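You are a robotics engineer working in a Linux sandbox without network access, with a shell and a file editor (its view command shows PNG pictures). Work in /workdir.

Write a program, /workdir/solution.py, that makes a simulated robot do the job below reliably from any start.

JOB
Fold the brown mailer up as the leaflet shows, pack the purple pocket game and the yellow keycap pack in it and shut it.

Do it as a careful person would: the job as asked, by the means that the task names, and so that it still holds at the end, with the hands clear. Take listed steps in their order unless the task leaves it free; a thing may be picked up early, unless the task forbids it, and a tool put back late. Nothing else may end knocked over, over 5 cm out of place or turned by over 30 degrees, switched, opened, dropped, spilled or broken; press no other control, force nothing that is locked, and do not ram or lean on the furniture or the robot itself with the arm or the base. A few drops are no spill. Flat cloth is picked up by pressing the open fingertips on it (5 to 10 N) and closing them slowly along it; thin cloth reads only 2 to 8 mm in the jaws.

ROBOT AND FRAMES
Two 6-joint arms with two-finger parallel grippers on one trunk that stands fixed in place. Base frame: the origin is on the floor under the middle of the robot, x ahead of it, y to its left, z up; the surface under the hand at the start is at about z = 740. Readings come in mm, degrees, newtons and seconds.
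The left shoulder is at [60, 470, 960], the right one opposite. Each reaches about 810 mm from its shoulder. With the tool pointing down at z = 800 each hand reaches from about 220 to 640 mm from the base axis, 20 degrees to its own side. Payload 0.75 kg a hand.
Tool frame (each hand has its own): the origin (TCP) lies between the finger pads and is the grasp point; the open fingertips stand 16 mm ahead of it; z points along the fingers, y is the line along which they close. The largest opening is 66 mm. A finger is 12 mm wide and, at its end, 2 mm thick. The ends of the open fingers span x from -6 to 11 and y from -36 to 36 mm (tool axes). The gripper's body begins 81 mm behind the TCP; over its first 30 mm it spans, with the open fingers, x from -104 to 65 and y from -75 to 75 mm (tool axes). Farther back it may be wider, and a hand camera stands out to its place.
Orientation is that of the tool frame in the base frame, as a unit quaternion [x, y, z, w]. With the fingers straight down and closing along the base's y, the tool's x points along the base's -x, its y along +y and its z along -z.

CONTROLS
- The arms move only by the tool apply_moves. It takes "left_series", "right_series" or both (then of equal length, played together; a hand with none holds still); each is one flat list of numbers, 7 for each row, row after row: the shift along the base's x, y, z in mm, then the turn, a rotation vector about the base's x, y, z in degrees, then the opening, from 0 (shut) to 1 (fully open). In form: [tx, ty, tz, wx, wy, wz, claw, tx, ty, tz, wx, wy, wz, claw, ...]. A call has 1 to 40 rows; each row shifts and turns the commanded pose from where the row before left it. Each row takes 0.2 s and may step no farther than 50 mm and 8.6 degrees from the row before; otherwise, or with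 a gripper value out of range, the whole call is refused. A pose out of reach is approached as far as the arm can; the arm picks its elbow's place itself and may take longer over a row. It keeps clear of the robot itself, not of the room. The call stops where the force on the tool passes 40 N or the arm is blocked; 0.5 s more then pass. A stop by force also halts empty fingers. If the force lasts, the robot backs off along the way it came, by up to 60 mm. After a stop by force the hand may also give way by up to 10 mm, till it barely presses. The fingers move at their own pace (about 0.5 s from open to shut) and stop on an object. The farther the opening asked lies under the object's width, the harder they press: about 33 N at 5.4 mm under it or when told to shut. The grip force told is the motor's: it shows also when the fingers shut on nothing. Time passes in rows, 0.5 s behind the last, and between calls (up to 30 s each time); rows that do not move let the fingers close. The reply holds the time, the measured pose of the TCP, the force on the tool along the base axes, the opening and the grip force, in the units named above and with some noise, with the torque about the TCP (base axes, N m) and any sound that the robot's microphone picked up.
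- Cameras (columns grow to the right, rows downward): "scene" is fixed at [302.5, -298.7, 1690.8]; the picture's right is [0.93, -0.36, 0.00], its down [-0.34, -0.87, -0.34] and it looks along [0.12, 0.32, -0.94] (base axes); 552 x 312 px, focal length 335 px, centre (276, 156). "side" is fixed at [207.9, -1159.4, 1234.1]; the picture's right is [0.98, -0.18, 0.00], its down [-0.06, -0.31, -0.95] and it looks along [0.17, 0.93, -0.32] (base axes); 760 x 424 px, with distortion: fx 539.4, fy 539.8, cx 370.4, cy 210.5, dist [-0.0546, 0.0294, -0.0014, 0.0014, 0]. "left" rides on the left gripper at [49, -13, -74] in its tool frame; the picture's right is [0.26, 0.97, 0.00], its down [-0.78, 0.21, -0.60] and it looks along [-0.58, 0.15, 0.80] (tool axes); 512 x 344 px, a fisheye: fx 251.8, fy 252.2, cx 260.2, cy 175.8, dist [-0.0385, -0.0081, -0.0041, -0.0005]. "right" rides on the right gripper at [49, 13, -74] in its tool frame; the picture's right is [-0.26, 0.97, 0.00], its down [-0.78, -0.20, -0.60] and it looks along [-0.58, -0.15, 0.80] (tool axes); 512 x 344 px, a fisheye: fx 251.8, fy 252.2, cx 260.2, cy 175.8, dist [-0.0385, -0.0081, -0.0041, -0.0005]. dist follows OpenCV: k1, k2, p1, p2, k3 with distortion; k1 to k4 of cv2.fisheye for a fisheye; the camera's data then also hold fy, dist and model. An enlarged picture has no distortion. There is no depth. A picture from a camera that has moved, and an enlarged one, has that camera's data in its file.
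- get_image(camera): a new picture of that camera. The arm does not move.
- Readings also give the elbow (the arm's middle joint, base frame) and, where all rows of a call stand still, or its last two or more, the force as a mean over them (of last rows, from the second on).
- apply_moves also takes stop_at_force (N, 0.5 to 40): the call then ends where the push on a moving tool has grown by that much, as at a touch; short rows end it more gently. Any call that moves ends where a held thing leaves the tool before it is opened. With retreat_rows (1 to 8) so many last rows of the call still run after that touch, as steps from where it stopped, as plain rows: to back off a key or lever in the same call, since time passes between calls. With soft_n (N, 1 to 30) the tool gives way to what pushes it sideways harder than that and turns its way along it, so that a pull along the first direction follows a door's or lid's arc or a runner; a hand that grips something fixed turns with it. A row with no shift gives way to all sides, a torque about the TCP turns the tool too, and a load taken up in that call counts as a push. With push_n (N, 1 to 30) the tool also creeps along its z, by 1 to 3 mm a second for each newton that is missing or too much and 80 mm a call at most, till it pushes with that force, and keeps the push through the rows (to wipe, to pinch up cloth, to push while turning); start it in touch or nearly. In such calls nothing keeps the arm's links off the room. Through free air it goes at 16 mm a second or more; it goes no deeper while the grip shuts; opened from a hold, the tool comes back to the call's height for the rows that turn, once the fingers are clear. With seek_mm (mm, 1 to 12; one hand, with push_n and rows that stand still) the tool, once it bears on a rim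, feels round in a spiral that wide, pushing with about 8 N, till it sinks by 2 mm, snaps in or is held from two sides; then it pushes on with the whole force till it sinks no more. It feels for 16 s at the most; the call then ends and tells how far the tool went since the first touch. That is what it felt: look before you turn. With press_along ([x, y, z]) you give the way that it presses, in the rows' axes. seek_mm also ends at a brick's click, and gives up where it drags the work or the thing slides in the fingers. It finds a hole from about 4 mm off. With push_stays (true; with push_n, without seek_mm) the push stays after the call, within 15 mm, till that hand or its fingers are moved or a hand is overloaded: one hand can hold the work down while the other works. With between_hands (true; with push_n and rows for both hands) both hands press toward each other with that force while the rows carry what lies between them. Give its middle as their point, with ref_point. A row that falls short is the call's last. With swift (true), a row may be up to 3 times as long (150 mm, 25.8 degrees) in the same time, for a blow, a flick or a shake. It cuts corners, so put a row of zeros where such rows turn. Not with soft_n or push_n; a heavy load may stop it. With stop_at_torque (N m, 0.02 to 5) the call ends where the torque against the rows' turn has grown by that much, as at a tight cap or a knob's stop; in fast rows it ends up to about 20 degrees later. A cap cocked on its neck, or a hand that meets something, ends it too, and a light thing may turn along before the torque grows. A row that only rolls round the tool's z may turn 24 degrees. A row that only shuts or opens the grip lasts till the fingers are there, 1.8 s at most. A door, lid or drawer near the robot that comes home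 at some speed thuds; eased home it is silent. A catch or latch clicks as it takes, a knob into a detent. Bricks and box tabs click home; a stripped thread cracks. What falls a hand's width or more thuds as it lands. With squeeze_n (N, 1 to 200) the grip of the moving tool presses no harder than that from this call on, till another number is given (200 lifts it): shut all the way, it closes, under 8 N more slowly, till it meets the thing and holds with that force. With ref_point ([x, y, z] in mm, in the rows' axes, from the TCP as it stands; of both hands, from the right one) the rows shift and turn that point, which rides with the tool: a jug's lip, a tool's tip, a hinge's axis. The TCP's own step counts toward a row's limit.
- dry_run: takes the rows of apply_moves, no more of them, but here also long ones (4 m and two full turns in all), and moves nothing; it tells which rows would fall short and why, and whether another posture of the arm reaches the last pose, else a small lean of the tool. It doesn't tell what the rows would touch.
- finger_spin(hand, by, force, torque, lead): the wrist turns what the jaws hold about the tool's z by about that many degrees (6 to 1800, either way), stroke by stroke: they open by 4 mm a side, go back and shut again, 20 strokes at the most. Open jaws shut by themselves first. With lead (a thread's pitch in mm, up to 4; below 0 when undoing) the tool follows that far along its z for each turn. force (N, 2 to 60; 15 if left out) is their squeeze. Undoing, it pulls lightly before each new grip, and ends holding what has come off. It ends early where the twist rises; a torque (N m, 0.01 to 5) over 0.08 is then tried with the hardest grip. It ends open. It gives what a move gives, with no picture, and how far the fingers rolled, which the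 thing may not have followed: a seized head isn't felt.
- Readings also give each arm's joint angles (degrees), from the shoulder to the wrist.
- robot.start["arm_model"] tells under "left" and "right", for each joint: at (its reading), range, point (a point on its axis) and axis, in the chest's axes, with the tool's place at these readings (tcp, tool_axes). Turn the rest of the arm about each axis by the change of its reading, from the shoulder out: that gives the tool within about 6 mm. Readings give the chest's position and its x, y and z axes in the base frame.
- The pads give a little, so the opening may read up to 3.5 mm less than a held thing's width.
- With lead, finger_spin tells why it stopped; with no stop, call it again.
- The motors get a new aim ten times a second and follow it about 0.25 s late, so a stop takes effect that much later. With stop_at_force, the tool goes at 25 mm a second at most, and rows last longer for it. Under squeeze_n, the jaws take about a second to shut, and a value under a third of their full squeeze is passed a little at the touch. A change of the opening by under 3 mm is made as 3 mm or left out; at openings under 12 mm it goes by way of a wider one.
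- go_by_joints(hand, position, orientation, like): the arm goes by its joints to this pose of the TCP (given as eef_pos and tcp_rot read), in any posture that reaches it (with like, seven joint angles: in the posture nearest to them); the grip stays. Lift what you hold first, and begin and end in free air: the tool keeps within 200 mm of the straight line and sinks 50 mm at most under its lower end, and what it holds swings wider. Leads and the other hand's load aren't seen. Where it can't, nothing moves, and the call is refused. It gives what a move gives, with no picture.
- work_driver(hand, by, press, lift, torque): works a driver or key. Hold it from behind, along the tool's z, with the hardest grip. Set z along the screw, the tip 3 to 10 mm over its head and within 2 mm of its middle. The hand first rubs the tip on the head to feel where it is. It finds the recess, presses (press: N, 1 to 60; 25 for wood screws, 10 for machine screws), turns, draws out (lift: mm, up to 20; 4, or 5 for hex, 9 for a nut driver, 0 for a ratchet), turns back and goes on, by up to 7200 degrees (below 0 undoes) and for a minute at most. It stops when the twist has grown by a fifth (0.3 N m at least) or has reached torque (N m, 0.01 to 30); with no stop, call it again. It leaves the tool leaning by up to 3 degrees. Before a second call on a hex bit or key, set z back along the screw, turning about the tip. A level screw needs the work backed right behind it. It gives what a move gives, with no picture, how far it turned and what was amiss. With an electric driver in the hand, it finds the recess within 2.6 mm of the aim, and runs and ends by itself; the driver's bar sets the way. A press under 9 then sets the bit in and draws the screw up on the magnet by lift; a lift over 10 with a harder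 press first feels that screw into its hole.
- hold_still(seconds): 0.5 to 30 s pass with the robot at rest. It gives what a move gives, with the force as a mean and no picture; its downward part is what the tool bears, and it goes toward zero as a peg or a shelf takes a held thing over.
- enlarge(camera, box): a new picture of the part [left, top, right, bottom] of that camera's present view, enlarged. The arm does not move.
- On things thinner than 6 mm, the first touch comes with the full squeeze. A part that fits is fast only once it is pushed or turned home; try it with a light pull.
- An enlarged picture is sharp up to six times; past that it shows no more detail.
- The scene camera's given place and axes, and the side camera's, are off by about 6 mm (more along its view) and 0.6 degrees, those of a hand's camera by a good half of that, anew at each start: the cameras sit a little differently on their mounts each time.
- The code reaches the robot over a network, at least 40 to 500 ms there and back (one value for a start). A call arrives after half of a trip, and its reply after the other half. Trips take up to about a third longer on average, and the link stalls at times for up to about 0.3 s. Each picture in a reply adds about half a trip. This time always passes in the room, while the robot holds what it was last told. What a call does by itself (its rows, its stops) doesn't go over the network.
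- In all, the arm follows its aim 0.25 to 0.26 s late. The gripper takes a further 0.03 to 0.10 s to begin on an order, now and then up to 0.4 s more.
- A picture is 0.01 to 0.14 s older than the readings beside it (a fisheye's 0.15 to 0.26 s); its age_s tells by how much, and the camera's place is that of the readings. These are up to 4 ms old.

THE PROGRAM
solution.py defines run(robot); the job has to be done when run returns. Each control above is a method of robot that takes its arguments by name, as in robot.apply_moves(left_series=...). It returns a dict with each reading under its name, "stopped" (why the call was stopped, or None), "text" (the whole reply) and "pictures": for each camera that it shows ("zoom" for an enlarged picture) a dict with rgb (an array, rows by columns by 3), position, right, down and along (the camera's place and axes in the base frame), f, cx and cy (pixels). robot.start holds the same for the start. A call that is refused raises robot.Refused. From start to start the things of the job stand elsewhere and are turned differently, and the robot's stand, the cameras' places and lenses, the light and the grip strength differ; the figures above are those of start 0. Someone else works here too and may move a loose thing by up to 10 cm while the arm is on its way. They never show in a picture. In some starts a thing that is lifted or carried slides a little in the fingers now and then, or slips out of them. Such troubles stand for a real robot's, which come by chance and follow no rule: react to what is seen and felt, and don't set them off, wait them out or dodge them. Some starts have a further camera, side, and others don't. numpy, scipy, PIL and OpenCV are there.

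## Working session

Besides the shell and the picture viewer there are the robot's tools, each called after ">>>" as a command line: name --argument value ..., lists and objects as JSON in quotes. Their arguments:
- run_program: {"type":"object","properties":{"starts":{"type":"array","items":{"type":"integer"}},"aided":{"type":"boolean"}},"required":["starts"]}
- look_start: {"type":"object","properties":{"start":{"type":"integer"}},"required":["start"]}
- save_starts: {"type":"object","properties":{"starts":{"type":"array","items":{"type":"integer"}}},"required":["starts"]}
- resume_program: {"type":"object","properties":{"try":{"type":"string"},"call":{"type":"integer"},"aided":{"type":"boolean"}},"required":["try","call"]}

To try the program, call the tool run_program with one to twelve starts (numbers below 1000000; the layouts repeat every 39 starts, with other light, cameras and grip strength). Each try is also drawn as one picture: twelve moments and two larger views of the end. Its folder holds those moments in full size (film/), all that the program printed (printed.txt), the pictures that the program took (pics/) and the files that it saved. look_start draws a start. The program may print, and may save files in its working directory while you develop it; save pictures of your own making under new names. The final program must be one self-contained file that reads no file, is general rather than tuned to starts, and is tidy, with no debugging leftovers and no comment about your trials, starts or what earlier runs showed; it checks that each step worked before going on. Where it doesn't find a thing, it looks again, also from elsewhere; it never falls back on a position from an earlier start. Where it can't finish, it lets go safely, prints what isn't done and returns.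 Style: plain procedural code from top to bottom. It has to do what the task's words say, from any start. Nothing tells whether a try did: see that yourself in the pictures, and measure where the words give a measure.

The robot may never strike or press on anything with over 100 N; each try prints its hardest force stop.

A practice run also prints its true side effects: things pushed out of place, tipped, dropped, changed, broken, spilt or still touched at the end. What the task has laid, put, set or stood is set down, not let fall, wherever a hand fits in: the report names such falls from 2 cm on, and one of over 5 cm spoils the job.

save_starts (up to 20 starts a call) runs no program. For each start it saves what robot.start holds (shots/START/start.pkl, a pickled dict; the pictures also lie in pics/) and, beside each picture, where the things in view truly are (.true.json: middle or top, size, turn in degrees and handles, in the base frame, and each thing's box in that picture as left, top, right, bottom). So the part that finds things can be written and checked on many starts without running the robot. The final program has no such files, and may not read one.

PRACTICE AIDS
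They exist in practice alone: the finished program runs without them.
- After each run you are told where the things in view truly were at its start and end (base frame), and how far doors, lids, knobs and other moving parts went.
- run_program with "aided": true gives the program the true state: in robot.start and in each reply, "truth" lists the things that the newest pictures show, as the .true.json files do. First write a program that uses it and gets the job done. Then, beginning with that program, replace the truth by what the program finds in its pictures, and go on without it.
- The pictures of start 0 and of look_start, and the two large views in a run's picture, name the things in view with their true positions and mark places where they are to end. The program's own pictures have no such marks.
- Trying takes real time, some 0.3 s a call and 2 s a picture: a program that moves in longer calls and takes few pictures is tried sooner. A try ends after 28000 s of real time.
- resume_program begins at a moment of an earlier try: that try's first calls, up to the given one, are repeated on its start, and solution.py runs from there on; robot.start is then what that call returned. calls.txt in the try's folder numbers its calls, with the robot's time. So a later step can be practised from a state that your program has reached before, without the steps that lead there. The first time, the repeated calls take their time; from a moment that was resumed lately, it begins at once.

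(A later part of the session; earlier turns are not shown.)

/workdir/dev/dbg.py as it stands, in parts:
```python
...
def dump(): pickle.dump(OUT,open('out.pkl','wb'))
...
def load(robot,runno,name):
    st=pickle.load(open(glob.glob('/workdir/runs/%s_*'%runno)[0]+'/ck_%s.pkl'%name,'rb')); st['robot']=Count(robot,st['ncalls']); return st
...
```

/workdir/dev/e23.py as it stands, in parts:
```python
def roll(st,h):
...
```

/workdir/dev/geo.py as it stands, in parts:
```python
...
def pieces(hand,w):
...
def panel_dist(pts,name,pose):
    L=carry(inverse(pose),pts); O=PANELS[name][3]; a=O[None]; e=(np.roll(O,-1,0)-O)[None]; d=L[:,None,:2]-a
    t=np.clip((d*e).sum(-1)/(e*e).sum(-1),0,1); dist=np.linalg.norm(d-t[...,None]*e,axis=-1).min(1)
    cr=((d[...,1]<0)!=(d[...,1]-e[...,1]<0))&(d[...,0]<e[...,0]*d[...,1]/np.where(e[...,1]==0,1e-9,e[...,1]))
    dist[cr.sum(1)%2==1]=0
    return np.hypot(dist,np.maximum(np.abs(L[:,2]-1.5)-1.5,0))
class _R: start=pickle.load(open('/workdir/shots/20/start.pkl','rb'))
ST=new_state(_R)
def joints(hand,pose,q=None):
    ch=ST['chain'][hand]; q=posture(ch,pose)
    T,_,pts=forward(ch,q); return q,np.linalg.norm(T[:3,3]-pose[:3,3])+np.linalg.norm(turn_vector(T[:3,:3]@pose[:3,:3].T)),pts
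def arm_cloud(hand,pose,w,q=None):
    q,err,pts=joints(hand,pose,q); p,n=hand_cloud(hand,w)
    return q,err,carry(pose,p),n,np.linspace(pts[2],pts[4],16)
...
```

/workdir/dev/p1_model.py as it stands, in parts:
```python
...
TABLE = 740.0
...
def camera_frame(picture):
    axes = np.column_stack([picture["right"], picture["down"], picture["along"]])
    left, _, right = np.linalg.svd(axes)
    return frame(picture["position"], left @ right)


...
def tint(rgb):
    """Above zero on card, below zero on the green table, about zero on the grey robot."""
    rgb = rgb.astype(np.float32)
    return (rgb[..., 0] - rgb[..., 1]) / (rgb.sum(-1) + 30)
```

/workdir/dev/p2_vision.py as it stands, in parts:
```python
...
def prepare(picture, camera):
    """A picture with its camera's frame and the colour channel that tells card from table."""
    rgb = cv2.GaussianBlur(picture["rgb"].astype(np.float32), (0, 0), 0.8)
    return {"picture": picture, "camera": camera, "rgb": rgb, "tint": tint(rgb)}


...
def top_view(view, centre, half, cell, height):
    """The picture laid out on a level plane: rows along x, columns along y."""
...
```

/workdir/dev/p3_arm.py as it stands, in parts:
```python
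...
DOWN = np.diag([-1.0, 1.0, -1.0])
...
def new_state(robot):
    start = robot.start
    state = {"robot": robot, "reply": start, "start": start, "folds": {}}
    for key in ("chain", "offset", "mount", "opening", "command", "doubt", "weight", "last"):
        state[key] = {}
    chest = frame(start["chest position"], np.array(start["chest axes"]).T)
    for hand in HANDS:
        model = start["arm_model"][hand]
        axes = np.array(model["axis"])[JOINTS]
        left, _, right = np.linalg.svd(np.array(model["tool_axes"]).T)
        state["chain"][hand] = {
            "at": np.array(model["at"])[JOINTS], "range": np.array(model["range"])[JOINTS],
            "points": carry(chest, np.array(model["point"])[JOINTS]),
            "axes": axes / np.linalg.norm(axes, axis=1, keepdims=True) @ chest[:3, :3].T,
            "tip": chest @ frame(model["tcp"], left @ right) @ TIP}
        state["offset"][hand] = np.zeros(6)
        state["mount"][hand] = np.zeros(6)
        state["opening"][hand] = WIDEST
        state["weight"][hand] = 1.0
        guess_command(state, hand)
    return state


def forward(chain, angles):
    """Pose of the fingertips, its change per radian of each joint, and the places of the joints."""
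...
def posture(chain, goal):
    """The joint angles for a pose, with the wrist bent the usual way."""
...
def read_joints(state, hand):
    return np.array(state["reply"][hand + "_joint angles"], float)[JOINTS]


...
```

View /workdir/dev/m.png

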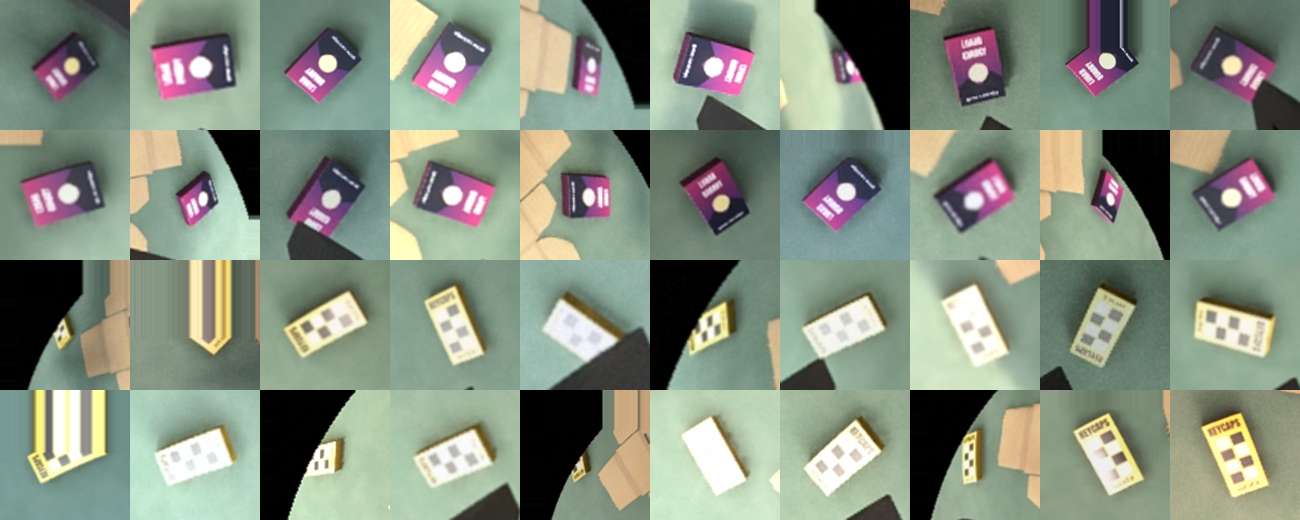

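```bash
cd /workdir/dev; cp p1_model.py old_p1.py; cp p2_vision.py old_p2.py; cp p3_arm.py old_p3b.py; cp p4_moves.py old_p4.py
cat > /tmp/col.py <<'E'
import json,cv2,numpy as np,pickle
exec(open('/workdir/dev/old_p1.py').read()); exec(open('/workdir/dev/old_p2.py').read())
out=[]
for i in range(39):
    s=pickle.load(open('/workdir/shots/%d/start.pkl'%i,'rb'))
    for cam in('scene','side','left','right'):
        p=s['pictures'][cam]; v=prepare(p,camera_frame(p))
        t=top_view(v,(400,0),500,6,TABLE)[63:104].reshape(-1,3); t=t[t.sum(1)>120]; k=tint(t); lo=np.percentile(k,12); tab=np.median(t[np.abs(k-lo)<.015],0)
        c=t[(k>lo+.085)&(k<lo+.15)]; card=np.median(c,0) if len(c)>20 else tab*np.nan
        out.append((i,cam,tab,card,(c[:,0]>248).mean() if len(c)>20 else 0))
for cam in('scene','side','left','right'):
    T=np.array([o[2] for o in out if o[1]==cam]); C=np.array([o[3] for o in out if o[1]==cam])
    print(cam,'table',np.median(T/T[:,1:2],0).round(3),(T/T[:,1:2]).std(0).round(3),'G',np.percentile(T[:,1],[0,10,50,90,100]).round(),'card/table',np.nanmedian(C/T,0).round(2),np.nanstd(C/T,0).round(2),'sat',sum(o[4]>.3 for o in out if o[1]==cam))
    print('   ',[o[0] for o in out if o[1]==cam and abs(o[2][2]/o[2][1]-.9)>.15])
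E
python3 /tmp/col.py; python3 - <<'E'
import pickle,glob
for d in glob.glob('/workdir/runs/007_*'):
    import os; print(d,os.listdir(d),len(os.listdir(d+'/pics')))
s=pickle.load(open('/workdir/shots/20/start.pkl','rb')); print({k:(v if k!='rgb' else v.shape) for k,v in s['pictures']['left'].items()})
E
```

```text
scene table [0.831 1.    0.883] [0.032 0.    0.039] G [109. 121. 139. 156. 167.] card/table [1.57 1.1  0.94] [0.12 0.08 0.08] sat 0
    []
side table [0.841 1.    0.883] [0.032 0.    0.034] G [117. 128. 145. 168. 173.] card/table [1.54 1.1  0.94] [0.12 0.08 0.08] sat 0
    []
left table [0.843 1.    0.881] [0.03  0.    0.038] G [125. 130. 151. 183. 206.] card/table [1.59 1.13 0.97] [0.12 0.08 0.07] sat 4
    []
right table [0.84  1.    0.872] [0.039 0.    0.038] G [106. 136. 161. 181. 223.] card/table [1.51 1.08 0.92] [0.11 0.08 0.07] sat 2
    []
/workdir/runs/007_start37 ['film', 'calls.txt', 'cal.pkl', 'solution.py', 'printed.txt', 'pics', 'out.pkl', 'film.png'] 102
/workdir/runs/007_start20 ['film', 'calls.txt', 'cal.pkl', 'solution.py', 'printed.txt', 'pics', 'out.pkl', 'film.png'] 102
{'position': array([ 290. ,   95.6, 1115.5]), 'right': array([-0.2552,  0.9668,  0.0121]), 'down': array([0.7798, 0.1984, 0.5937]), 'along': array([ 0.5717,  0.161 , -0.8046]), 'f': 251.8, 'cx': 260.2, 'cy': 175.8, 'fy': 252.2, 'dist': array([-0.0385, -0.0081, -0.0041, -0.0005]), 'model': 'fisheye', 'age_s': 0.231, 'rgb': (344, 512, 3)}
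```

```bash
cd /workdir/dev; cat > p1_model.py <<'E'
"""Folds the brown mailer, packs the pocket game and the keycap pack in it, and shuts it."""
import re

import cv2
import numpy as np
from scipy.optimize import least_squares
from scipy.spatial.transform import Rotation as Rot

TABLE = 740.0
CARD = 3.0
HANDS = ("left", "right")
SIDE = {"left": 1, "right": -1}
OTHER = {"left": "right", "right": "left"}


class Stuck(Exception):
    """A step that could not be done."""


# ---------------------------------------------------------------- geometry (mm and degrees)

def turn(vector):
    """Rotation matrix of a rotation vector."""
    return cv2.Rodrigues(np.radians(np.asarray(vector, float)))[0]


def turn_vector(matrix):
    return np.degrees(Rot.from_matrix(matrix).as_rotvec())


def rx(angle):
    return turn((angle, 0, 0))


def ry(angle):
    return turn((0, angle, 0))


def rz(angle):
    return turn((0, 0, angle))


def frame(position=(0, 0, 0), rotation=np.eye(3)):
    pose = np.eye(4)
    pose[:3, :3] = rotation
    pose[:3, 3] = position
    return pose


def twist(six):
    return frame(six[:3], turn(six[3:]))


def hinge(point, axis, angle):
    rotation = turn(np.asarray(axis, float) * angle)
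    return frame(point - rotation @ point, rotation)


def carry(pose, points):
    return np.asarray(points, float) @ pose[:3, :3].T + pose[:3, 3]


def inverse(pose):
    return frame(-pose[:3, :3].T @ pose[:3, 3], pose[:3, :3].T)


def shifted(pose, shift):
    return frame(pose[:3, 3] + np.asarray(shift, float), pose[:3, :3])


def squared_up(columns):
    left, _, right = np.linalg.svd(np.column_stack(columns))
    return left @ right


def on_table(place):
    """Frame of a thing that lies on the table at (x, y, yaw)."""
    return frame((place[0], place[1], TABLE), rz(place[2]))


def place_of(pose):
    return np.array([pose[0, 3], pose[1, 3], np.degrees(np.arctan2(pose[1, 0], pose[0, 0]))])


def steps(*keys, count=6):
    """Values in between the given tuples of numbers."""
    return [value for a, b in zip(keys, keys[1:]) for value in np.linspace(a, b, count + 1)[1:]]


# ---------------------------------------------------------------- shapes of the things
# Mailer frame: u runs from the front wall to the lid, v to the left, z up from the table.

def both_sides(half):
    return half + [(u, -v) for u, v in half[::-1]]


def fore_and_aft(half):
    return half + [(-u, v) for u, v in half[::-1]]


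def die_cut():
    """Each panel's name, parent, point on its crease, way out from the crease and outline in the flat blank."""
    panels = [
        ("base", None, (0, 0), (1, 0), both_sides([(52.5, 83.2), (-52.5, 83.2)])),
        ("front", "base", (-52.5, 0), (-1, 0),
         both_sides([(-52.5, 80), (-109.5, 80), (-109.5, 10.5), (-103.5, 8.5), (-99.5, 3)])),
        ("back", "base", (52.5, 0), (1, 0), both_sides([(109.5, 80), (52.5, 80)])),
        ("lid", "back", (109.5, 0), (1, 0), both_sides([(211.2, 72.5), (109.5, 72.5)])),
        ("flap", "lid", (211.2, 0), (1, 0),
         both_sides([(261.7, 45), (260, 53.3), (254.3, 61.7), (247.5, 65.8), (241, 67.2), (211.2, 67.2)])),
    ]
    ear = [(107, 80), (105.6, 103.2), (91.5, 127.7), (60, 127.7), (55.3, 123.3), (55.3, 80)]
    wing = [(204.5, 72.3), (187.7, 119.5), (155.6, 119.5), (143, 112.4), (131.6, 104), (122.3, 94.8),
            (115.7, 85.3), (112, 76), (111.7, 72.3)]
    inner = [(49.4, 147.1), (46.4, 201.7), (38.3, 201.7), (35.5, 204.5), (19.5, 204.5), (16.5, 201.7)]
    for hand, s in SIDE.items():
        for name, parent, crease, outline in (
            ("front ear", "front", 80, [(-u, v) for u, v in ear]),
            ("back ear", "back", 80, ear),
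            ("outer", "base", 83.2, fore_and_aft([(52.5, 83.2), (54, 89), (54, 140.3)])),
            ("top", hand + " outer", 140.3, fore_and_aft([(49.7, 140.3), (49.4, 147.1)])),
            ("inner", hand + " top", 147.1, fore_and_aft(inner)),
            ("wing", "lid", 72.3, wing),
        ):
            panels.append((hand + " " + name, parent, (0, s * crease), (0, s), [(u, s * v) for u, v in outline]))
    return panels


def make_shape(listed, thickness, colour, spacing):
    """Hinged plates, each with points along both of its rims and the direction of the edge there."""
    panels = {}
    for name, parent, crease, outward, outline in listed:
        outline, points, tangents = np.array(outline, float), [], []
        for a, b in zip(outline, np.roll(outline, -1, 0)):
            length = np.linalg.norm(b - a)
            count = max(round(length / spacing), 1)
            for k in range(count):
                points += [(*(a + (b - a) * (k + 0.5) / count), z) for z in (0, thickness)]
                tangents += [(*((b - a) / length), 0)] * 2
        panels[name] = {"parent": parent, "crease": np.array([*crease, thickness / 2]), "outline": outline,
                        "axis": np.cross([*outward, 0], [0, 0, 1.0]), "outward": np.array([*outward, 0.0]),
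                        "rim": np.array(points), "tangents": np.array(tangents),
                        "line": [name] + (panels[parent]["line"] if parent else [])}
    corners = np.vstack([panel["outline"] for panel in panels.values()])
    return {"panels": panels, "thickness": thickness, "colour": colour, "corners": corners}


def make_pack(length, width, height, colour):
    outline = both_sides([(length / 2, width / 2), (-length / 2, width / 2)])
    return {**make_shape([("base", None, (0, 0), (1, 0), outline)], height, colour, 2.5), "width": width}


MAILER = make_shape(die_cut(), CARD, "card", 5.0)
PANELS = MAILER["panels"]
PACKS = {"pocket game": make_pack(82, 56, 17, "purple"), "keycap pack": make_pack(90, 44, 17, "yellow")}


def panel_frames(folds, panels=PANELS):
    """Where each panel lies in its thing's frame, given the creases' angles."""
    frames = {None: np.eye(4)}
    for name, panel in panels.items():
        frames[name] = frames[panel["parent"]]
        if folds.get(name):
            frames[name] = frames[name] @ hinge(panel["crease"], panel["axis"], folds[name])
    return {name: frames[name] for name in panels}
E
cat > p2_vision.py <<'E'


# ---------------------------------------------------------------- pictures

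TABLE_GREEN = np.array([122, 145, 128], np.float32)


def camera_frame(picture):
    return frame(picture["position"], squared_up([picture["right"], picture["down"], picture["along"]]))


def pixels(picture, local):
    """Pixels of points that are given in the camera's own frame."""
    x, y, z = np.moveaxis(np.asarray(local, float), -1, 0)
    k = picture.get("dist")
    if picture.get("model") == "fisheye":
        radius = np.hypot(x, y) + 1e-9
        angle = np.minimum(np.arctan2(radius, z), 1.45)
        t = angle ** 2
        scale = angle * (1 + t * (k[0] + t * (k[1] + t * (k[2] + t * k[3])))) / radius
        a, b = x * scale, y * scale
    else:
        a, b = x / np.maximum(z, 1.0), y / np.maximum(z, 1.0)
        if k is not None:
            t = np.minimum(a * a + b * b, 2.0)
            scale = 1 + t * (k[0] + t * (k[1] + t * k[4]))
            a, b = (a * scale + 2 * k[2] * a * b + k[3] * (t + 2 * a * a),
                    b * scale + k[2] * (t + 2 * b * b) + 2 * k[3] * a * b)
    return np.stack([a * picture["f"] + picture["cx"], b * picture.get("fy", picture["f"]) + picture["cy"]], -1)


def sample(image, spots):
    spots = np.clip(spots, -9, 9999).astype(np.float32)
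    return cv2.remap(image, spots[..., 0], spots[..., 1], cv2.INTER_LINEAR)


def over_work_area(picture, camera):
    """Mask of the pixels whose rays end on the table in front of the robot."""
    height, width = picture["rgb"].shape[:2]
    a, b = np.meshgrid(np.arange(width) - picture["cx"], np.arange(height) - picture["cy"])
    radius = np.hypot(a, b) + 1e-6
    depth = radius / np.tan(radius / picture["f"]) if picture.get("model") == "fisheye" else picture["f"] + 0 * a
    rays = np.stack([a, b, depth], -1) @ camera[:3, :3].T
    ends = camera[:2, 3] + rays[..., :2] * (camera[2, 3] - TABLE) / np.maximum(-rays[..., 2:], 1e-6)
    return (np.abs(ends - (420, 0)) < (190, 520)).all(-1)


def make_view(picture, camera):
    """A picture as maps of card, purple and yellow: 1 for that colour, -1 for the table, 0 for the grey robot."""
    raw = cv2.GaussianBlur(picture["rgb"].astype(np.float32), (0, 0), 0.8)
    area = over_work_area(picture, camera)
    colours = raw[area & (raw.sum(-1) > 150)]
    table = TABLE_GREEN
    if len(colours) > 300:
        redness = (colours[:, 0] - colours[:, 1]) / colours.sum(1)
        table = np.median(colours[redness < np.percentile(redness, 5) + 0.025], axis=0)
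    red, green, blue = np.moveaxis(raw * TABLE_GREEN / table, -1, 0)
    total = red + green + blue + 30
    card = (red - green) / total / 0.057 + np.clip((raw[..., 0] - 240) / 25, 0, 1)
    shadow = np.clip(raw @ table / (table @ table), 0.45, 1.12)
    unlike = np.linalg.norm(raw - shadow[..., None] * table, axis=-1) / np.linalg.norm(table)
    purple = (blue - green) / total / 0.04
    yellow = np.maximum((np.minimum(red, green) / TABLE_GREEN[0] - 1.15) / 0.2, ((green - blue) / total - 0.08) / 0.04)
    grey = (total < 330) & (np.abs(card) < 0.45) & (np.abs(purple) < 0.5)
    return {"picture": picture, "camera": camera, "area": area, "doubt": np.full(6, 0.1),
            "card": card, "purple": purple * ~grey, "yellow": yellow * ~grey,
            "pack": np.minimum(unlike / 0.07 - 1.2, 6) * ~grey}


def votes(view, colour):
    """Firm votes for and against a colour; beyond the work area only those against count."""
    shade = view[colour]
    return (np.clip(2 * shade - 0.7, 0, 1) * view["area"] + np.clip(2 * shade + 0.7, -1, 0)).astype(np.float32)


def top_view(view, image, centre, half, cell, height):
    """An image laid out on a level plane: rows along x, columns along y."""
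    xs, ys = np.meshgrid(*(centre[k] + np.arange(-half[k], half[k] + cell / 2, cell) for k in (0, 1)), indexing="ij")
    local = carry(inverse(view["camera"]), np.stack([xs, ys, np.full_like(xs, height)], -1))
    spots = pixels(view["picture"], local)
    spots[local[..., 2] < 0.3 * np.linalg.norm(local, axis=-1)] = -9
    return sample(image, spots)


def fill(mask, corners):
    cv2.fillPoly(mask, [np.round(np.clip(corners, -9000, 9000) * 8).astype(np.int32)], 1, shift=3)


def silhouette(view, camera, shape, frames, scale=1):
    """Mask of a thing as the camera would see it."""
    mask = np.zeros(np.array(view["card"].shape) * scale, np.uint8)
    to_camera = inverse(camera)
    for name, panel in shape["panels"].items():
        outline = panel["outline"]
        dense = np.linspace(outline, np.roll(outline, -1, 0), 6, endpoint=False, axis=1).reshape(-1, 2)
        for z in np.linspace(0, shape["thickness"], int(shape["thickness"] / 2) + 2):
            local = carry(to_camera @ frames[name], np.column_stack([dense, np.full(len(dense), z)]))
            fill(mask, (pixels(view["picture"], local) + 0.5) * scale - 0.5)
    return mask


def placed(shape, pose, folds):
    return {name: pose @ local for name, local in panel_frames(folds, shape["panels"]).items()}


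# ---------------------------------------------------------------- finding things

def search(shape, folds, views, centre, slack, yaws):
    """The (x, y, yaw) at which a thing's colour fits best, and how well: 1 for each view that shows all of it."""
    cell, level = 4.0, TABLE + shape["thickness"] / 2
    size = int(np.linalg.norm(shape["corners"], axis=1).max() / cell) + 6
    half = np.array(slack) + size * cell
    tops = [top_view(view, votes(view, shape["colour"]), centre, half, cell, level) for view in views]
    best = (None, -np.inf)
    for yaw in yaws:
        frames, scores = placed(shape, on_table((*centre[:2], yaw)), folds), 0
        for view, top in zip(views, tops):
            eye, inside = view["camera"][:3, 3], np.zeros((2 * size + 1,) * 2, np.uint8)
            for name, panel in shape["panels"].items():
                corners = carry(frames[name], np.insert(panel["outline"], 2, shape["thickness"] / 2, axis=1))
                cast = eye + (corners - eye) * (eye[2] - level) / np.maximum(eye[2] - corners[:, 2:], 20)
                fill(inside, ((cast[:, :2] - centre[:2]) / cell + size)[:, ::-1])
            ring = cv2.dilate(inside, np.ones((11, 11), np.uint8)) - inside
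            stencil = (inside / inside.sum() - ring / ring.sum()) / 2
            scores = scores + cv2.matchTemplate(top, stencil.astype(np.float32), cv2.TM_CCORR)
        spot = np.array(np.unravel_index(scores.argmax(), scores.shape))
        if scores.max() > best[1]:
            best = (np.array([*(centre[:2] - np.array(slack) + spot * cell), yaw], float), float(scores.max()))
    return best


def outline_matches(view, camera, shape, frames, reach):
    """Points of the silhouette that have an edge to the table near them: panel, point, pixels per mm, miss."""
    picture, shade = view["picture"], view["card" if shape is MAILER else "pack"]
    mask = silhouette(view, camera, shape, frames, 2)
    names = np.concatenate([[name] * len(panel["rim"]) for name, panel in shape["panels"].items()])
    points = np.vstack([carry(frames[name], panel["rim"]) for name, panel in shape["panels"].items()])
    tangents = np.vstack([panel["tangents"] @ frames[name][:3, :3].T for name, panel in shape["panels"].items()])
    local = carry(inverse(camera), points)
    spots = pixels(picture, local)
    slopes = np.stack([pixels(picture, local + 0.1 * axis) - spots for axis in camera[:3, :3]], -1) * 10
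    along = np.einsum("nij,nj->ni", slopes, tangents)
    normals = along[:, ::-1] * (1, -1) / (np.linalg.norm(along, axis=1, keepdims=True) + 1e-9)
    covered = sample(mask, (spots[:, None] + normals[:, None] * np.array([[1], [3], [-1], [-3]])) * 2 + 0.5) > 0
    outward, inward = ~covered[:, :2].any(1), ~covered[:, 2:].any(1)
    normals[inward] *= -1
    twins = spots.reshape(-1, 2, 2)[:, ::-1].reshape(-1, 2)
    keep = (outward != inward) & (local[:, 2] > 15) & (((twins - spots) * normals).sum(1) <= 0)
    keep = np.flatnonzero(keep & (spots > 3).all(1) & (spots < np.array(shade.shape[::-1]) - 4).all(1))
    if not len(keep):
        return names[keep], points[keep], points[keep], np.zeros(0)
    offsets = np.arange(-reach - 3, reach + 3.01, 0.5)
    line = sample(shade.astype(np.float32), spots[keep, None] + normals[keep, None] * offsets[None, :, None])
    inside, outside = line[:, :-12], line[:, 12:]
    before, after = line[:, 6:-6] - (inside + outside) / 2, line[:, 7:-5] - (inside + outside) / 2
    crossing = (np.minimum(inside, -outside) > 0.44) & (before >= 0) & (after < 0)
    misses = np.where(crossing, offsets[6:-6] + 0.5 * before / np.where(crossing, before - after, 1), np.inf)
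    miss = misses[np.arange(len(keep)), np.abs(misses).argmin(1)]
    keep, miss = keep[np.isfinite(miss)], miss[np.isfinite(miss)]
    return names[keep], points[keep], np.einsum("ni,nij->nj", normals[keep], slopes[keep]), miss


def motion(points, pulls, pose):
    """Pixels that matched points move per mm and degree of a twist of the frame that they ride on."""
    return np.hstack([pulls @ pose[:3, :3], np.radians(np.cross(points - pose[:3, 3], pulls) @ pose[:3, :3])])


def fit_outline(shape, views, pose, folds, doubt, loose, reaches):
    """Robust least squares of a thing's pose, its loose creases and the cameras, from the edges in all views."""
    prior = np.concatenate([doubt, list(loose.values())] + [view["doubt"] for view in views])
    x, first = np.zeros(len(prior)), 6 + len(loose)
    for reach in reaches + (None,):
        fitted = {"pose": pose @ twist(x[:6]),
                  "folds": {**folds, **{name: folds.get(name, 0) + x[6 + k] for k, name in enumerate(loose)}},
                  "cameras": [view["camera"] @ twist(six) for view, six in zip(views, x[first:].reshape(-1, 6))]}
        if reach is None:
            break
        frames, rows, misses = placed(shape, fitted["pose"], fitted["folds"]), [], []
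        for k, camera in enumerate(fitted["cameras"]):
            names, points, pulls, miss = outline_matches(views[k], camera, shape, frames, reach)
            slope = np.zeros((len(miss), len(x)))
            slope[:, :6] = motion(points, pulls, fitted["pose"])
            slope[:, first + 6 * k:first + 6 * k + 6] = -motion(points, pulls, camera)
            for column, name in enumerate(loose, 6):
                riding = np.array([name in PANELS[panel]["line"] for panel in names], bool)
                about = motion(points, pulls, frames[name] @ frame(PANELS[name]["crease"]))
                slope[:, column] = riding * (about[:, 3:] @ PANELS[name]["axis"])
            rows.append(slope)
            misses.append(miss)
        slope, miss = np.vstack(rows), np.concatenate(misses)
        step, scale = np.zeros(len(x)), max(0.8, reach / 3)
        for _ in range(6):
            weight = 1 / (1 + ((slope @ step - miss) / scale) ** 2) ** 2 / (2 * scale) ** 2
            normal = slope.T @ (slope * weight[:, None]) + np.diag(prior ** -2.0)
            step = np.linalg.solve(normal, slope.T @ (weight * miss) - x / prior ** 2)
        x = x + step
    spread = np.linalg.inv(normal)
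    return {**fitted, "spread": spread, "hits": int((np.abs(slope @ step - miss) < 1.2).sum()),
            "errors": dict(zip(loose, np.sqrt(np.diag(spread))[6:]))}


def agreement(views, pose, folds):
    """Square mm of card less square mm of table that the mailer's silhouette covers in all views."""
    total, frames = 0.0, placed(MAILER, pose, folds)
    for view in views:
        grain = np.linalg.norm(view["camera"][:3, 3] - pose[:3, 3]) / view["picture"]["f"]
        total += (silhouette(view, view["camera"], MAILER, frames) * votes(view, "card")).sum() * grain ** 2
    return total
E
cat > t.py <<'E'
import json,time,pickle
for f in('p1_model','p2_vision'): exec(open('/workdir/dev/%s.py'%f).read())
np.set_printoptions(suppress=True,precision=1,linewidth=200)
for i in range(0,39):
    s=pickle.load(open('/workdir/shots/%d/start.pkl'%i,'rb')); T={}
    for c in s['pictures']:
        t=json.load(open('/workdir/shots/%d/pics/000_%s.true.json'%(i,c))); T.update({x['name']:x for x in (t if isinstance(t,list) else t['things'])})
    m=T['brown mailer']; true=np.array([*m['centre'][:2],m['yaw']+90]); t0=time.time()
    V={c:make_view(p,camera_frame(p)) for c,p in s['pictures'].items()}
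    pl,sc=search(MAILER,{},list(V.values()),np.array([320,0]),(140,240),range(-48,49,4)); t1=time.time()
    out=[]
    for c,v in V.items():
        p,s1=search(MAILER,{},[v],pl,(72,72),pl[2]+np.arange(-12,13,3))
        v['doubt']=np.array([15,15,15,4,4,4.]) if c in HANDS else np.array([7,7,7,.6,.6,.6])
        f=fit_outline(MAILER,[v],on_table(p),{},np.full(6,.01),{},(24,16,10,6,4,3,2,2))
        cam=on_table(true)@inverse(f['pose'])@f['cameras'][0]; e=inverse(v['camera'])@cam
        out.append('%s %.2f h%d %.0fmm %.1f'%(c[:2],s1,f['hits'],np.linalg.norm(e[:3,3]),np.linalg.norm(turn_vector(e[:3,:3]))))
    print(i,(pl-true).round().astype(int),'%.1f'%sc,' | '.join(out),'%.1f %.1f'%(t1-t0,time.time()-t1))
E
python3 t.py
```

```text
0 [ 2 -4  1] 2.0 sc 0.54 h139 16mm 0.6 | ri 0.54 h149 13mm 5.3 | le 0.55 h190 11mm 4.0 | si 0.68 h229 15mm 0.5 0.6 0.4
1 [4 4 2] 2.1 sc 0.71 h242 22mm 0.5 | ri 0.41 h156 7mm 2.8 | le 0.62 h187 11mm 1.5 | si 0.67 h236 5mm 0.3 0.6 0.3
2 [ 6 -3 -2] 2.1 sc 0.72 h216 16mm 0.3 | ri 0.41 h110 18mm 3.0 | le 0.56 h163 10mm 4.3 | si 0.78 h280 6mm 0.3 0.6 0.3
3 [6 5 0] 2.2 sc 0.68 h214 14mm 0.2 | ri 0.55 h177 7mm 3.4 | le 0.42 h123 3mm 2.2 | si 0.72 h265 8mm 0.1 0.5 0.4
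4 [-3 -7  3] 2.3 sc 0.78 h254 15mm 0.1 | ri 0.56 h176 19mm 5.3 | le 0.42 h130 9mm 0.9 | si 0.84 h275 7mm 0.5 0.6 0.4
5 [ 6 -4  3] 2.0 sc 0.64 h184 18mm 0.1 | ri 0.56 h218 11mm 5.6 | le 0.65 h170 6mm 3.6 | si 0.82 h270 2mm 0.3 0.5 0.3
6 [12 -6 -1] 1.8 sc 0.62 h199 14mm 0.2 | ri 0.47 h129 11mm 5.3 | le 0.31 h104 12mm 2.8 | si 0.57 h198 12mm 0.5 0.5 0.3
7 [ 6 -7 -1] 1.9 sc 0.74 h234 8mm 0.3 | ri 0.40 h121 11mm 4.1 | le 0.54 h166 13mm 3.4 | si 0.70 h209 13mm 1.0 0.5 0.3
8 [11  1  1] 1.9 sc 0.68 h221 13mm 0.9 | ri 0.50 h149 8mm 1.4 | le 0.27 h92 2mm 2.5 | si 0.65 h228 10mm 0.6 0.5 0.3
9 [ 3  4 -1] 2.1 sc 0.73 h248 18mm 0.4 | ri 0.32 h112 7mm 4.3 | le 0.58 h177 18mm 6.5 | si 0.80 h283 5mm 0.4 0.6 0.3
10 [  1 -10   1] 2.2 sc 0.72 h205 22mm 0.3 | ri 0.56 h196 9mm 2.6 | le 0.44 h147 7mm 4.9 | si 0.74 h247 6mm 0.3 0.5 0.3
11 [ 5 10  2] 2.4 sc 0.63 h195 14mm 1.1 | ri 0.55 h161 6mm 2.6 | le 0.56 h156 2mm 2.9 | si 0.82 h289 6mm 0.8 0.5 0.3
12 [-4 -5 -2] 2.4 sc 0.64 h202 23mm 1.0 | ri 0.56 h175 13mm 2.1 | le 0.47 h194 5mm 1.2 | si 0.85 h264 11mm 0.6 0.5 0.3
13 [16 14 -1] 1.6 sc 0.49 h159 12mm 0.4 | ri 0.39 h50 11mm 7.4 | le 0.51 h178 13mm 6.9 | si 0.55 h178 28mm 0.9 0.5 0.3
14 [ 1 -8  1] 2.2 sc 0.61 h169 24mm 1.1 | ri 0.60 h191 3mm 1.1 | le 0.41 h91 6mm 1.6 | si 0.74 h240 11mm 0.4 0.5 0.3
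15 [ -2 -15   3] 2.0 sc 0.50 h123 17mm 2.3 | ri 0.48 h160 14mm 4.1 | le 0.57 h172 5mm 2.0 | si 0.63 h234 5mm 0.3 0.6 0.3
16 [ 2 -2  2] 2.3 sc 0.62 h189 5mm 0.3 | ri 0.52 h170 10mm 0.3 | le 0.49 h142 7mm 0.8 | si 0.74 h243 10mm 0.7 0.5 0.3
17 [ 2 -4  1] 2.4 sc 0.83 h285 20mm 1.1 | ri 0.40 h123 8mm 4.5 | le 0.62 h195 9mm 2.8 | si 0.86 h284 5mm 0.1 0.5 0.3
18 [ 4  7 -1] 2.1 sc 0.73 h210 17mm 0.8 | ri 0.51 h154 11mm 1.5 | le 0.64 h191 8mm 2.7 | si 0.66 h198 17mm 1.0 0.5 0.3
19 [3 9 0] 1.9 sc 0.58 h193 15mm 0.5 | ri 0.35 h85 7mm 2.4 | le 0.52 h155 9mm 3.3 | si 0.63 h225 6mm 0.6 0.5 0.3
20 [ 12 -10   2] 2.3 sc 0.75 h214 14mm 0.8 | ri 0.47 h160 14mm 2.7 | le 0.63 h197 4mm 2.8 | si 0.80 h245 7mm 0.5 0.5 0.3
21 [17  7  0] 2.0 sc 0.68 h226 21mm 0.7 | ri 0.48 h140 3mm 1.8 | le 0.36 h117 19mm 4.2 | si 0.64 h201 15mm 0.3 0.5 0.3
22 [ 5 -2  1] 1.8 sc 0.60 h189 8mm 0.5 | ri 0.35 h125 7mm 2.5 | le 0.41 h138 11mm 3.5 | si 0.63 h232 11mm 0.3 0.5 0.3
23 [10 -2  1] 1.8 sc 0.66 h209 16mm 0.9 | ri 0.45 h159 6mm 1.0 | le 0.26 h87 10mm 2.7 | si 0.68 h242 6mm 1.0 0.5 0.3
24 [8 3 1] 2.1 sc 0.56 h176 13mm 1.3 | ri 0.56 h146 2mm 0.7 | le 0.71 h214 8mm 3.2 | si 0.72 h251 7mm 0.3 0.5 0.3
25 [12 -7 -1] 1.8 sc 0.64 h208 18mm 0.5 | ri 0.48 h153 26mm 5.4 | le 0.40 h142 2mm 4.3 | si 0.63 h232 12mm 0.7 0.6 0.4
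26 [4 7 0] 2.2 sc 0.56 h163 18mm 0.2 | ri 0.53 h166 6mm 2.4 | le 0.69 h208 8mm 2.1 | si 0.66 h240 6mm 0.4 0.6 0.4
27 [12  0 -2] 1.7 sc 0.58 h203 12mm 0.6 | ri 0.37 h141 6mm 1.9 | le 0.32 h105 10mm 5.7 | si 0.58 h213 7mm 0.4 0.6 0.3
28 [ 3 -1 -1] 2.3 sc 0.70 h217 19mm 0.5 | ri 0.69 h199 8mm 2.0 | le 0.44 h148 7mm 1.7 | si 0.85 h282 8mm 0.2 0.5 0.3
29 [ 1 -7  0] 1.6 sc 0.53 h175 16mm 0.1 | ri 0.41 h132 3mm 2.8 | le 0.42 h134 16mm 7.6 | si 0.60 h215 4mm 0.3 0.5 0.3
30 [14 -6  0] 2.0 sc 0.58 h179 12mm 0.6 | ri 0.69 h216 8mm 3.7 | le 0.47 h163 11mm 2.3 | si 0.64 h235 4mm 0.6 0.5 0.3
31 [ 0 -7  2] 2.0 sc 0.54 h142 11mm 0.9 | ri 0.43 h139 10mm 1.3 | le 0.46 h137 14mm 4.8 | si 0.75 h252 12mm 0.5 0.5 0.4
32 [ 7 -4 -1] 2.1 sc 0.67 h206 8mm 0.3 | ri 0.58 h188 14mm 3.0 | le 0.47 h149 4mm 2.7 | si 0.68 h240 16mm 0.6 0.5 0.3
33 [ 2 20 -2] 2.1 sc 0.78 h239 8mm 1.0 | ri 0.47 h101 11mm 3.2 | le 0.56 h185 2mm 2.8 | si 0.76 h251 7mm 0.7 0.5 0.3
34 [-3  5 -3] 2.4 sc 0.72 h216 12mm 0.4 | ri 0.51 h157 12mm 1.8 | le 0.57 h153 5mm 3.1 | si 0.74 h249 8mm 0.3 0.6 0.4
35 [9 1 0] 2.2 sc 0.65 h188 9mm 0.2 | ri 0.42 h152 10mm 3.6 | le 0.53 h143 8mm 2.1 | si 0.68 h257 9mm 0.4 0.5 0.3
36 [ 6 -5  2] 2.1 sc 0.66 h207 13mm 0.3 | ri 0.59 h181 9mm 7.4 | le 0.38 h124 9mm 2.0 | si 0.71 h229 15mm 1.1 0.5 0.3
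37 [ 4 -2  1] 2.3 sc 0.79 h257 18mm 0.5 | ri 0.38 h17 15mm 9.5 | le 0.46 h152 8mm 3.0 | si 0.85 h281 6mm 0.4 0.5 0.3
38 [ 2 -2 -1] 2.2 sc 0.72 h229 14mm 0.4 | ri 0.54 h171 8mm 1.4 | le 0.39 h131 12mm 3.3 | si 0.75 h254 4mm 0.5 0.5 0.3
```

```bash
cd /workdir/dev; mv p4_moves.py x4_moves.py
sed -i "s/PANELS\[name\]\[3\]/PANELS[name]['outline']/g" geo.py
python3 - <<'E'
s=open('p3_arm.py').read()
s=s.replace('''        left, _, right = np.linalg.svd(np.array(model["tool_axes"]).T)\n''','').replace('frame(model["tcp"], left @ right)','frame(model["tcp"], squared_up(model["tool_axes"]))')
open('p3_arm.py','w').write(s)
E
cat > calopt.py <<'E'
exec(open('/workdir/dev/geo.py').read())
def lean(hand, outward=0.0, away=0.0, roll=0.0): return rx(-SIDE[hand] * outward) @ ry(away) @ rz(SIDE[hand] * roll) @ DOWN
S=_R.start; rng=np.random.default_rng(1)
MOUNT={h:inverse(forward(ST['chain'][h],read_joints(ST,h))[0])@camera_frame(S['pictures'][h]) for h in HANDS}
pic=S['pictures']['left']; dark=cv2.dilate((pic['rgb'].sum(-1)<8).astype(np.uint8),np.ones((9,9)))
def occl(h):
    m=dark.copy()
    for k,V in pieces(h,66).items():
        if k[0]=='f': cv2.fillConvexPoly(m,cv2.convexHull(pixels(pic,carry(inverse(MOUNT[h]),V)).astype(np.int32)),1)
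    return cv2.dilate(m,np.ones((7,7)))
OC={h:occl(h) for h in HANDS}
# outer outline samples
pts=np.vstack([p['rim'][1::2] for p in PANELS.values()]); tan=np.vstack([p['tangents'][1::2] for p in PANELS.values()])
ins=lambda q: any(cv2.pointPolygonTest(p['outline'].astype(np.float32),(float(q[0]),float(q[1])),False)>0 for p in PANELS.values())
k=[i for i in range(len(pts)) if ins(pts[i]+np.cross(tan[i],[0,0,4]))!=ins(pts[i]-np.cross(tan[i],[0,0,4]))]; pts,tan=pts[k],tan[k]
def sight_cov(h,cam,place):
    M=on_table(place); P=carry(M,pts); loc=carry(inverse(cam),P); sp=pixels(pic,loc)
    ok=(sp>4).all(1)&(sp<[507,339]).all(1)&(loc[:,2]>15); ok[ok]=OC[h][sp[ok,1].astype(int),sp[ok,0].astype(int)]==0
    sl=np.stack([pixels(pic,loc+.1*a)-sp for a in cam[:3,:3]],-1)*10; al=np.einsum('nij,nj->ni',sl,tan@M[:3,:3].T); n=al[:,::-1]*(1,-1)/np.linalg.norm(al,axis=1,keepdims=True)
    J=motion(P[ok],np.einsum('ni,nij->nj',n,sl)[ok],cam); return np.linalg.inv(J.T@J/1.6**2*.85+np.eye(6)*1e-4),ok.sum()
def jac(h,q,T):
    P,J,_=forward(ST['chain'][h],q); C=P@T; v=J[:3]+np.cross(J[3:].T,C[:3,3]-P[:3,3]).T
    return np.vstack([C[:3,:3].T@np.radians(v),C[:3,:3].T@J[3:]]),C
def info(h,q,place):
    A,C=jac(h,q,MOUNT[h]); cov,n=sight_cov(h,C,place); cov=cov+A@A.T*.1**2+np.diag([.4]*3+[.05]*3)**2
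    B=np.zeros((6,27)); o=0 if h=='left' else 12; B[:,o:o+6]=A; B[:,o+6:o+12]=np.eye(6)
    B[:3,24:26]=-C[:2,:3].T; B[:3,26]=-C[:3,:3].T@np.radians(np.cross([0,0,1],C[:3,3]-[*place[:2],740])); B[3:,26]=-C[2,:3]
    return B.T@np.linalg.solve(cov,B),n
PL=[(250,-150,25),(370,-150,-25),(250,150,-25),(370,150,25),(310,0,0)]
pose=lambda h,c: frame((c[0],SIDE[h]*c[1],c[2]),lean(h,*c[3:]))
def cand(c):
    q,err,p,n,_=arm_cloud('left',pose('left',c),66)
    if err>.5 or p[:,1].min()<25 or p[:,2].min()<800 or (p[:,0]-np.maximum(p[:,2]-740,0)*.25).max()>465 or np.hypot(np.maximum(p[:,0]-178,0),np.maximum(p[:,2]-833,0)).min()<40: return None
    if abs(q[4])<15 or abs(q[5])>165 or abs(q[3])>150: return None
    qr,er,_=joints('right',pose('right',c))
    if er>.5: return None
    I=[];N=[]
    for pl in PL:
        a,n=info('left',q,pl); b,m=info('right',qr,pl); I.append(a+b); N+=[n,m]
    return (c,np.array(I),q,N) if min(N)>60 else None
prior=np.diag(np.array(([1.2]*3+[2.5]*3+[3,3,7,.35,.35,.35])*2+[6,6,.6])**-2.)
W=[]
for w in [(171-90,119,0,0,-15,0),(0,134,0,33,0,90),(-80,45,0,10,0,-90),(-70,-50,20,25,-15,-90),(40,70,38,66,0,-90),(0,170,0,0,-3,180),(0,150,10,50,-8,0),(0,80,40,10,-25,0),(0,0,10,0,-14,180),(40,60,108,66,0,-90),(50,0,120,25,0,-90)]:
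    T=on_table((388,0,0))@frame(w[:3],lean('left',*w[3:])); q=posture(ST['chain']['left'],T); P,J,_=forward(ST['chain']['left'],q)
    B=np.zeros((3,27)); B[:,:6]=np.radians(J[:3]); B[:2,24:26]=-np.eye(2); B[:,26]=-np.radians(np.cross([0,0,1],P[:3,3]-[310,0,740])); W.append(B)
W=np.array(W)
def cost(I): C=np.linalg.inv(I+prior); return np.einsum('wij,pjk,wik->i',W,C,W)/len(W)/len(PL)
if __name__=='__main__':
    C=[]
    for _ in range(5000):
        c=tuple(int(v) for v in (rng.integers(20,43)*10,rng.integers(9,36)*10,rng.integers(80,104)*10,rng.integers(-3,14)*5,rng.integers(-8,7)*5,rng.integers(-12,14)*15))
        cam=pose('left',c)@MOUNT['left']; d=np.array([370,0,740])-cam[:3,3]
        if cam[:3,2]@d/np.linalg.norm(d)<.85: continue
        r=cand(c)
        if r: C.append(r)
    print(len(C)); pickle.dump(C,open('/tmp/cands.pkl','wb'))
    for n in (4,6,8):
        sel=list(rng.choice(len(C),n))
        for it in range(3):
            for j in range(n):
                rest_=sum(C[i][1] for k,i in enumerate(sel) if k!=j); sel[j]=int(np.argmin([cost(rest_+c[1]).sum() for c in C]))
        print(n,np.sqrt(cost(sum(C[i][1] for i in sel))).round(2).tolist())
        for i in sel: print('   ',C[i][0],C[i][2].round().astype(int),min(C[i][3]))
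E
time python3 calopt.py
```

```text
1169
4 [0.76, 0.7, 1.02]
    (420, 100, 830, 5, -5, 165) [  46   34   81    0   57 -149] 128
    (420, 290, 840, 65, -10, -180) [ -2  27 127  86  64 114] 179
    (230, 130, 870, 30, -35, -30) [ 80   2 140 -85  29 134] 179
    (330, 200, 840, 5, 25, -60) [ 35  27  96  18  76 -34] 141
6 [0.58, 0.58, 0.78]
    (410, 110, 850, -5, 10, -180) [  44   44   60    3   86 -136] 92
    (260, 100, 850, 20, -25, -15) [ 70  10 125 -45  25  97] 153
    (350, 330, 850, 60, 25, -45) [ -4  30 113  49  86 -91] 182
    (420, 290, 840, 65, -10, -180) [ -2  27 127  86  64 114] 179
    (310, 210, 830, -5, -10, -75) [ 53  13 118 -15  48 -13] 152
    (340, 90, 900, 65, -20, 90) [ 44  13 135 142  39  12] 75
8 [0.5, 0.5, 0.68]
    (420, 290, 840, 65, -10, -180) [ -2  27 127  86  64 114] 179
    (260, 100, 850, 20, -25, -15) [ 70  10 125 -45  25  97] 153
    (350, 100, 840, 50, -5, 45) [ 37  21 123  95  34   1] 135
    (350, 220, 830, 0, -30, -90) [ 54  11 129 -50  32   5] 140
    (410, 110, 850, -5, 10, -180) [  44   44   60    3   86 -136] 92
    (410, 110, 850, -5, 10, -180) [  44   44   60    3   86 -136] 92
    (230, 350, 1010, 50, -30, 120) [-21 -61 156  56  73 102] 262
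    (350, 330, 850, 60, 25, -45) [ -4  30 113  49  86 -91] 182
real	1m31.422s
user	1m29.501s
sys	0m0.287s
```

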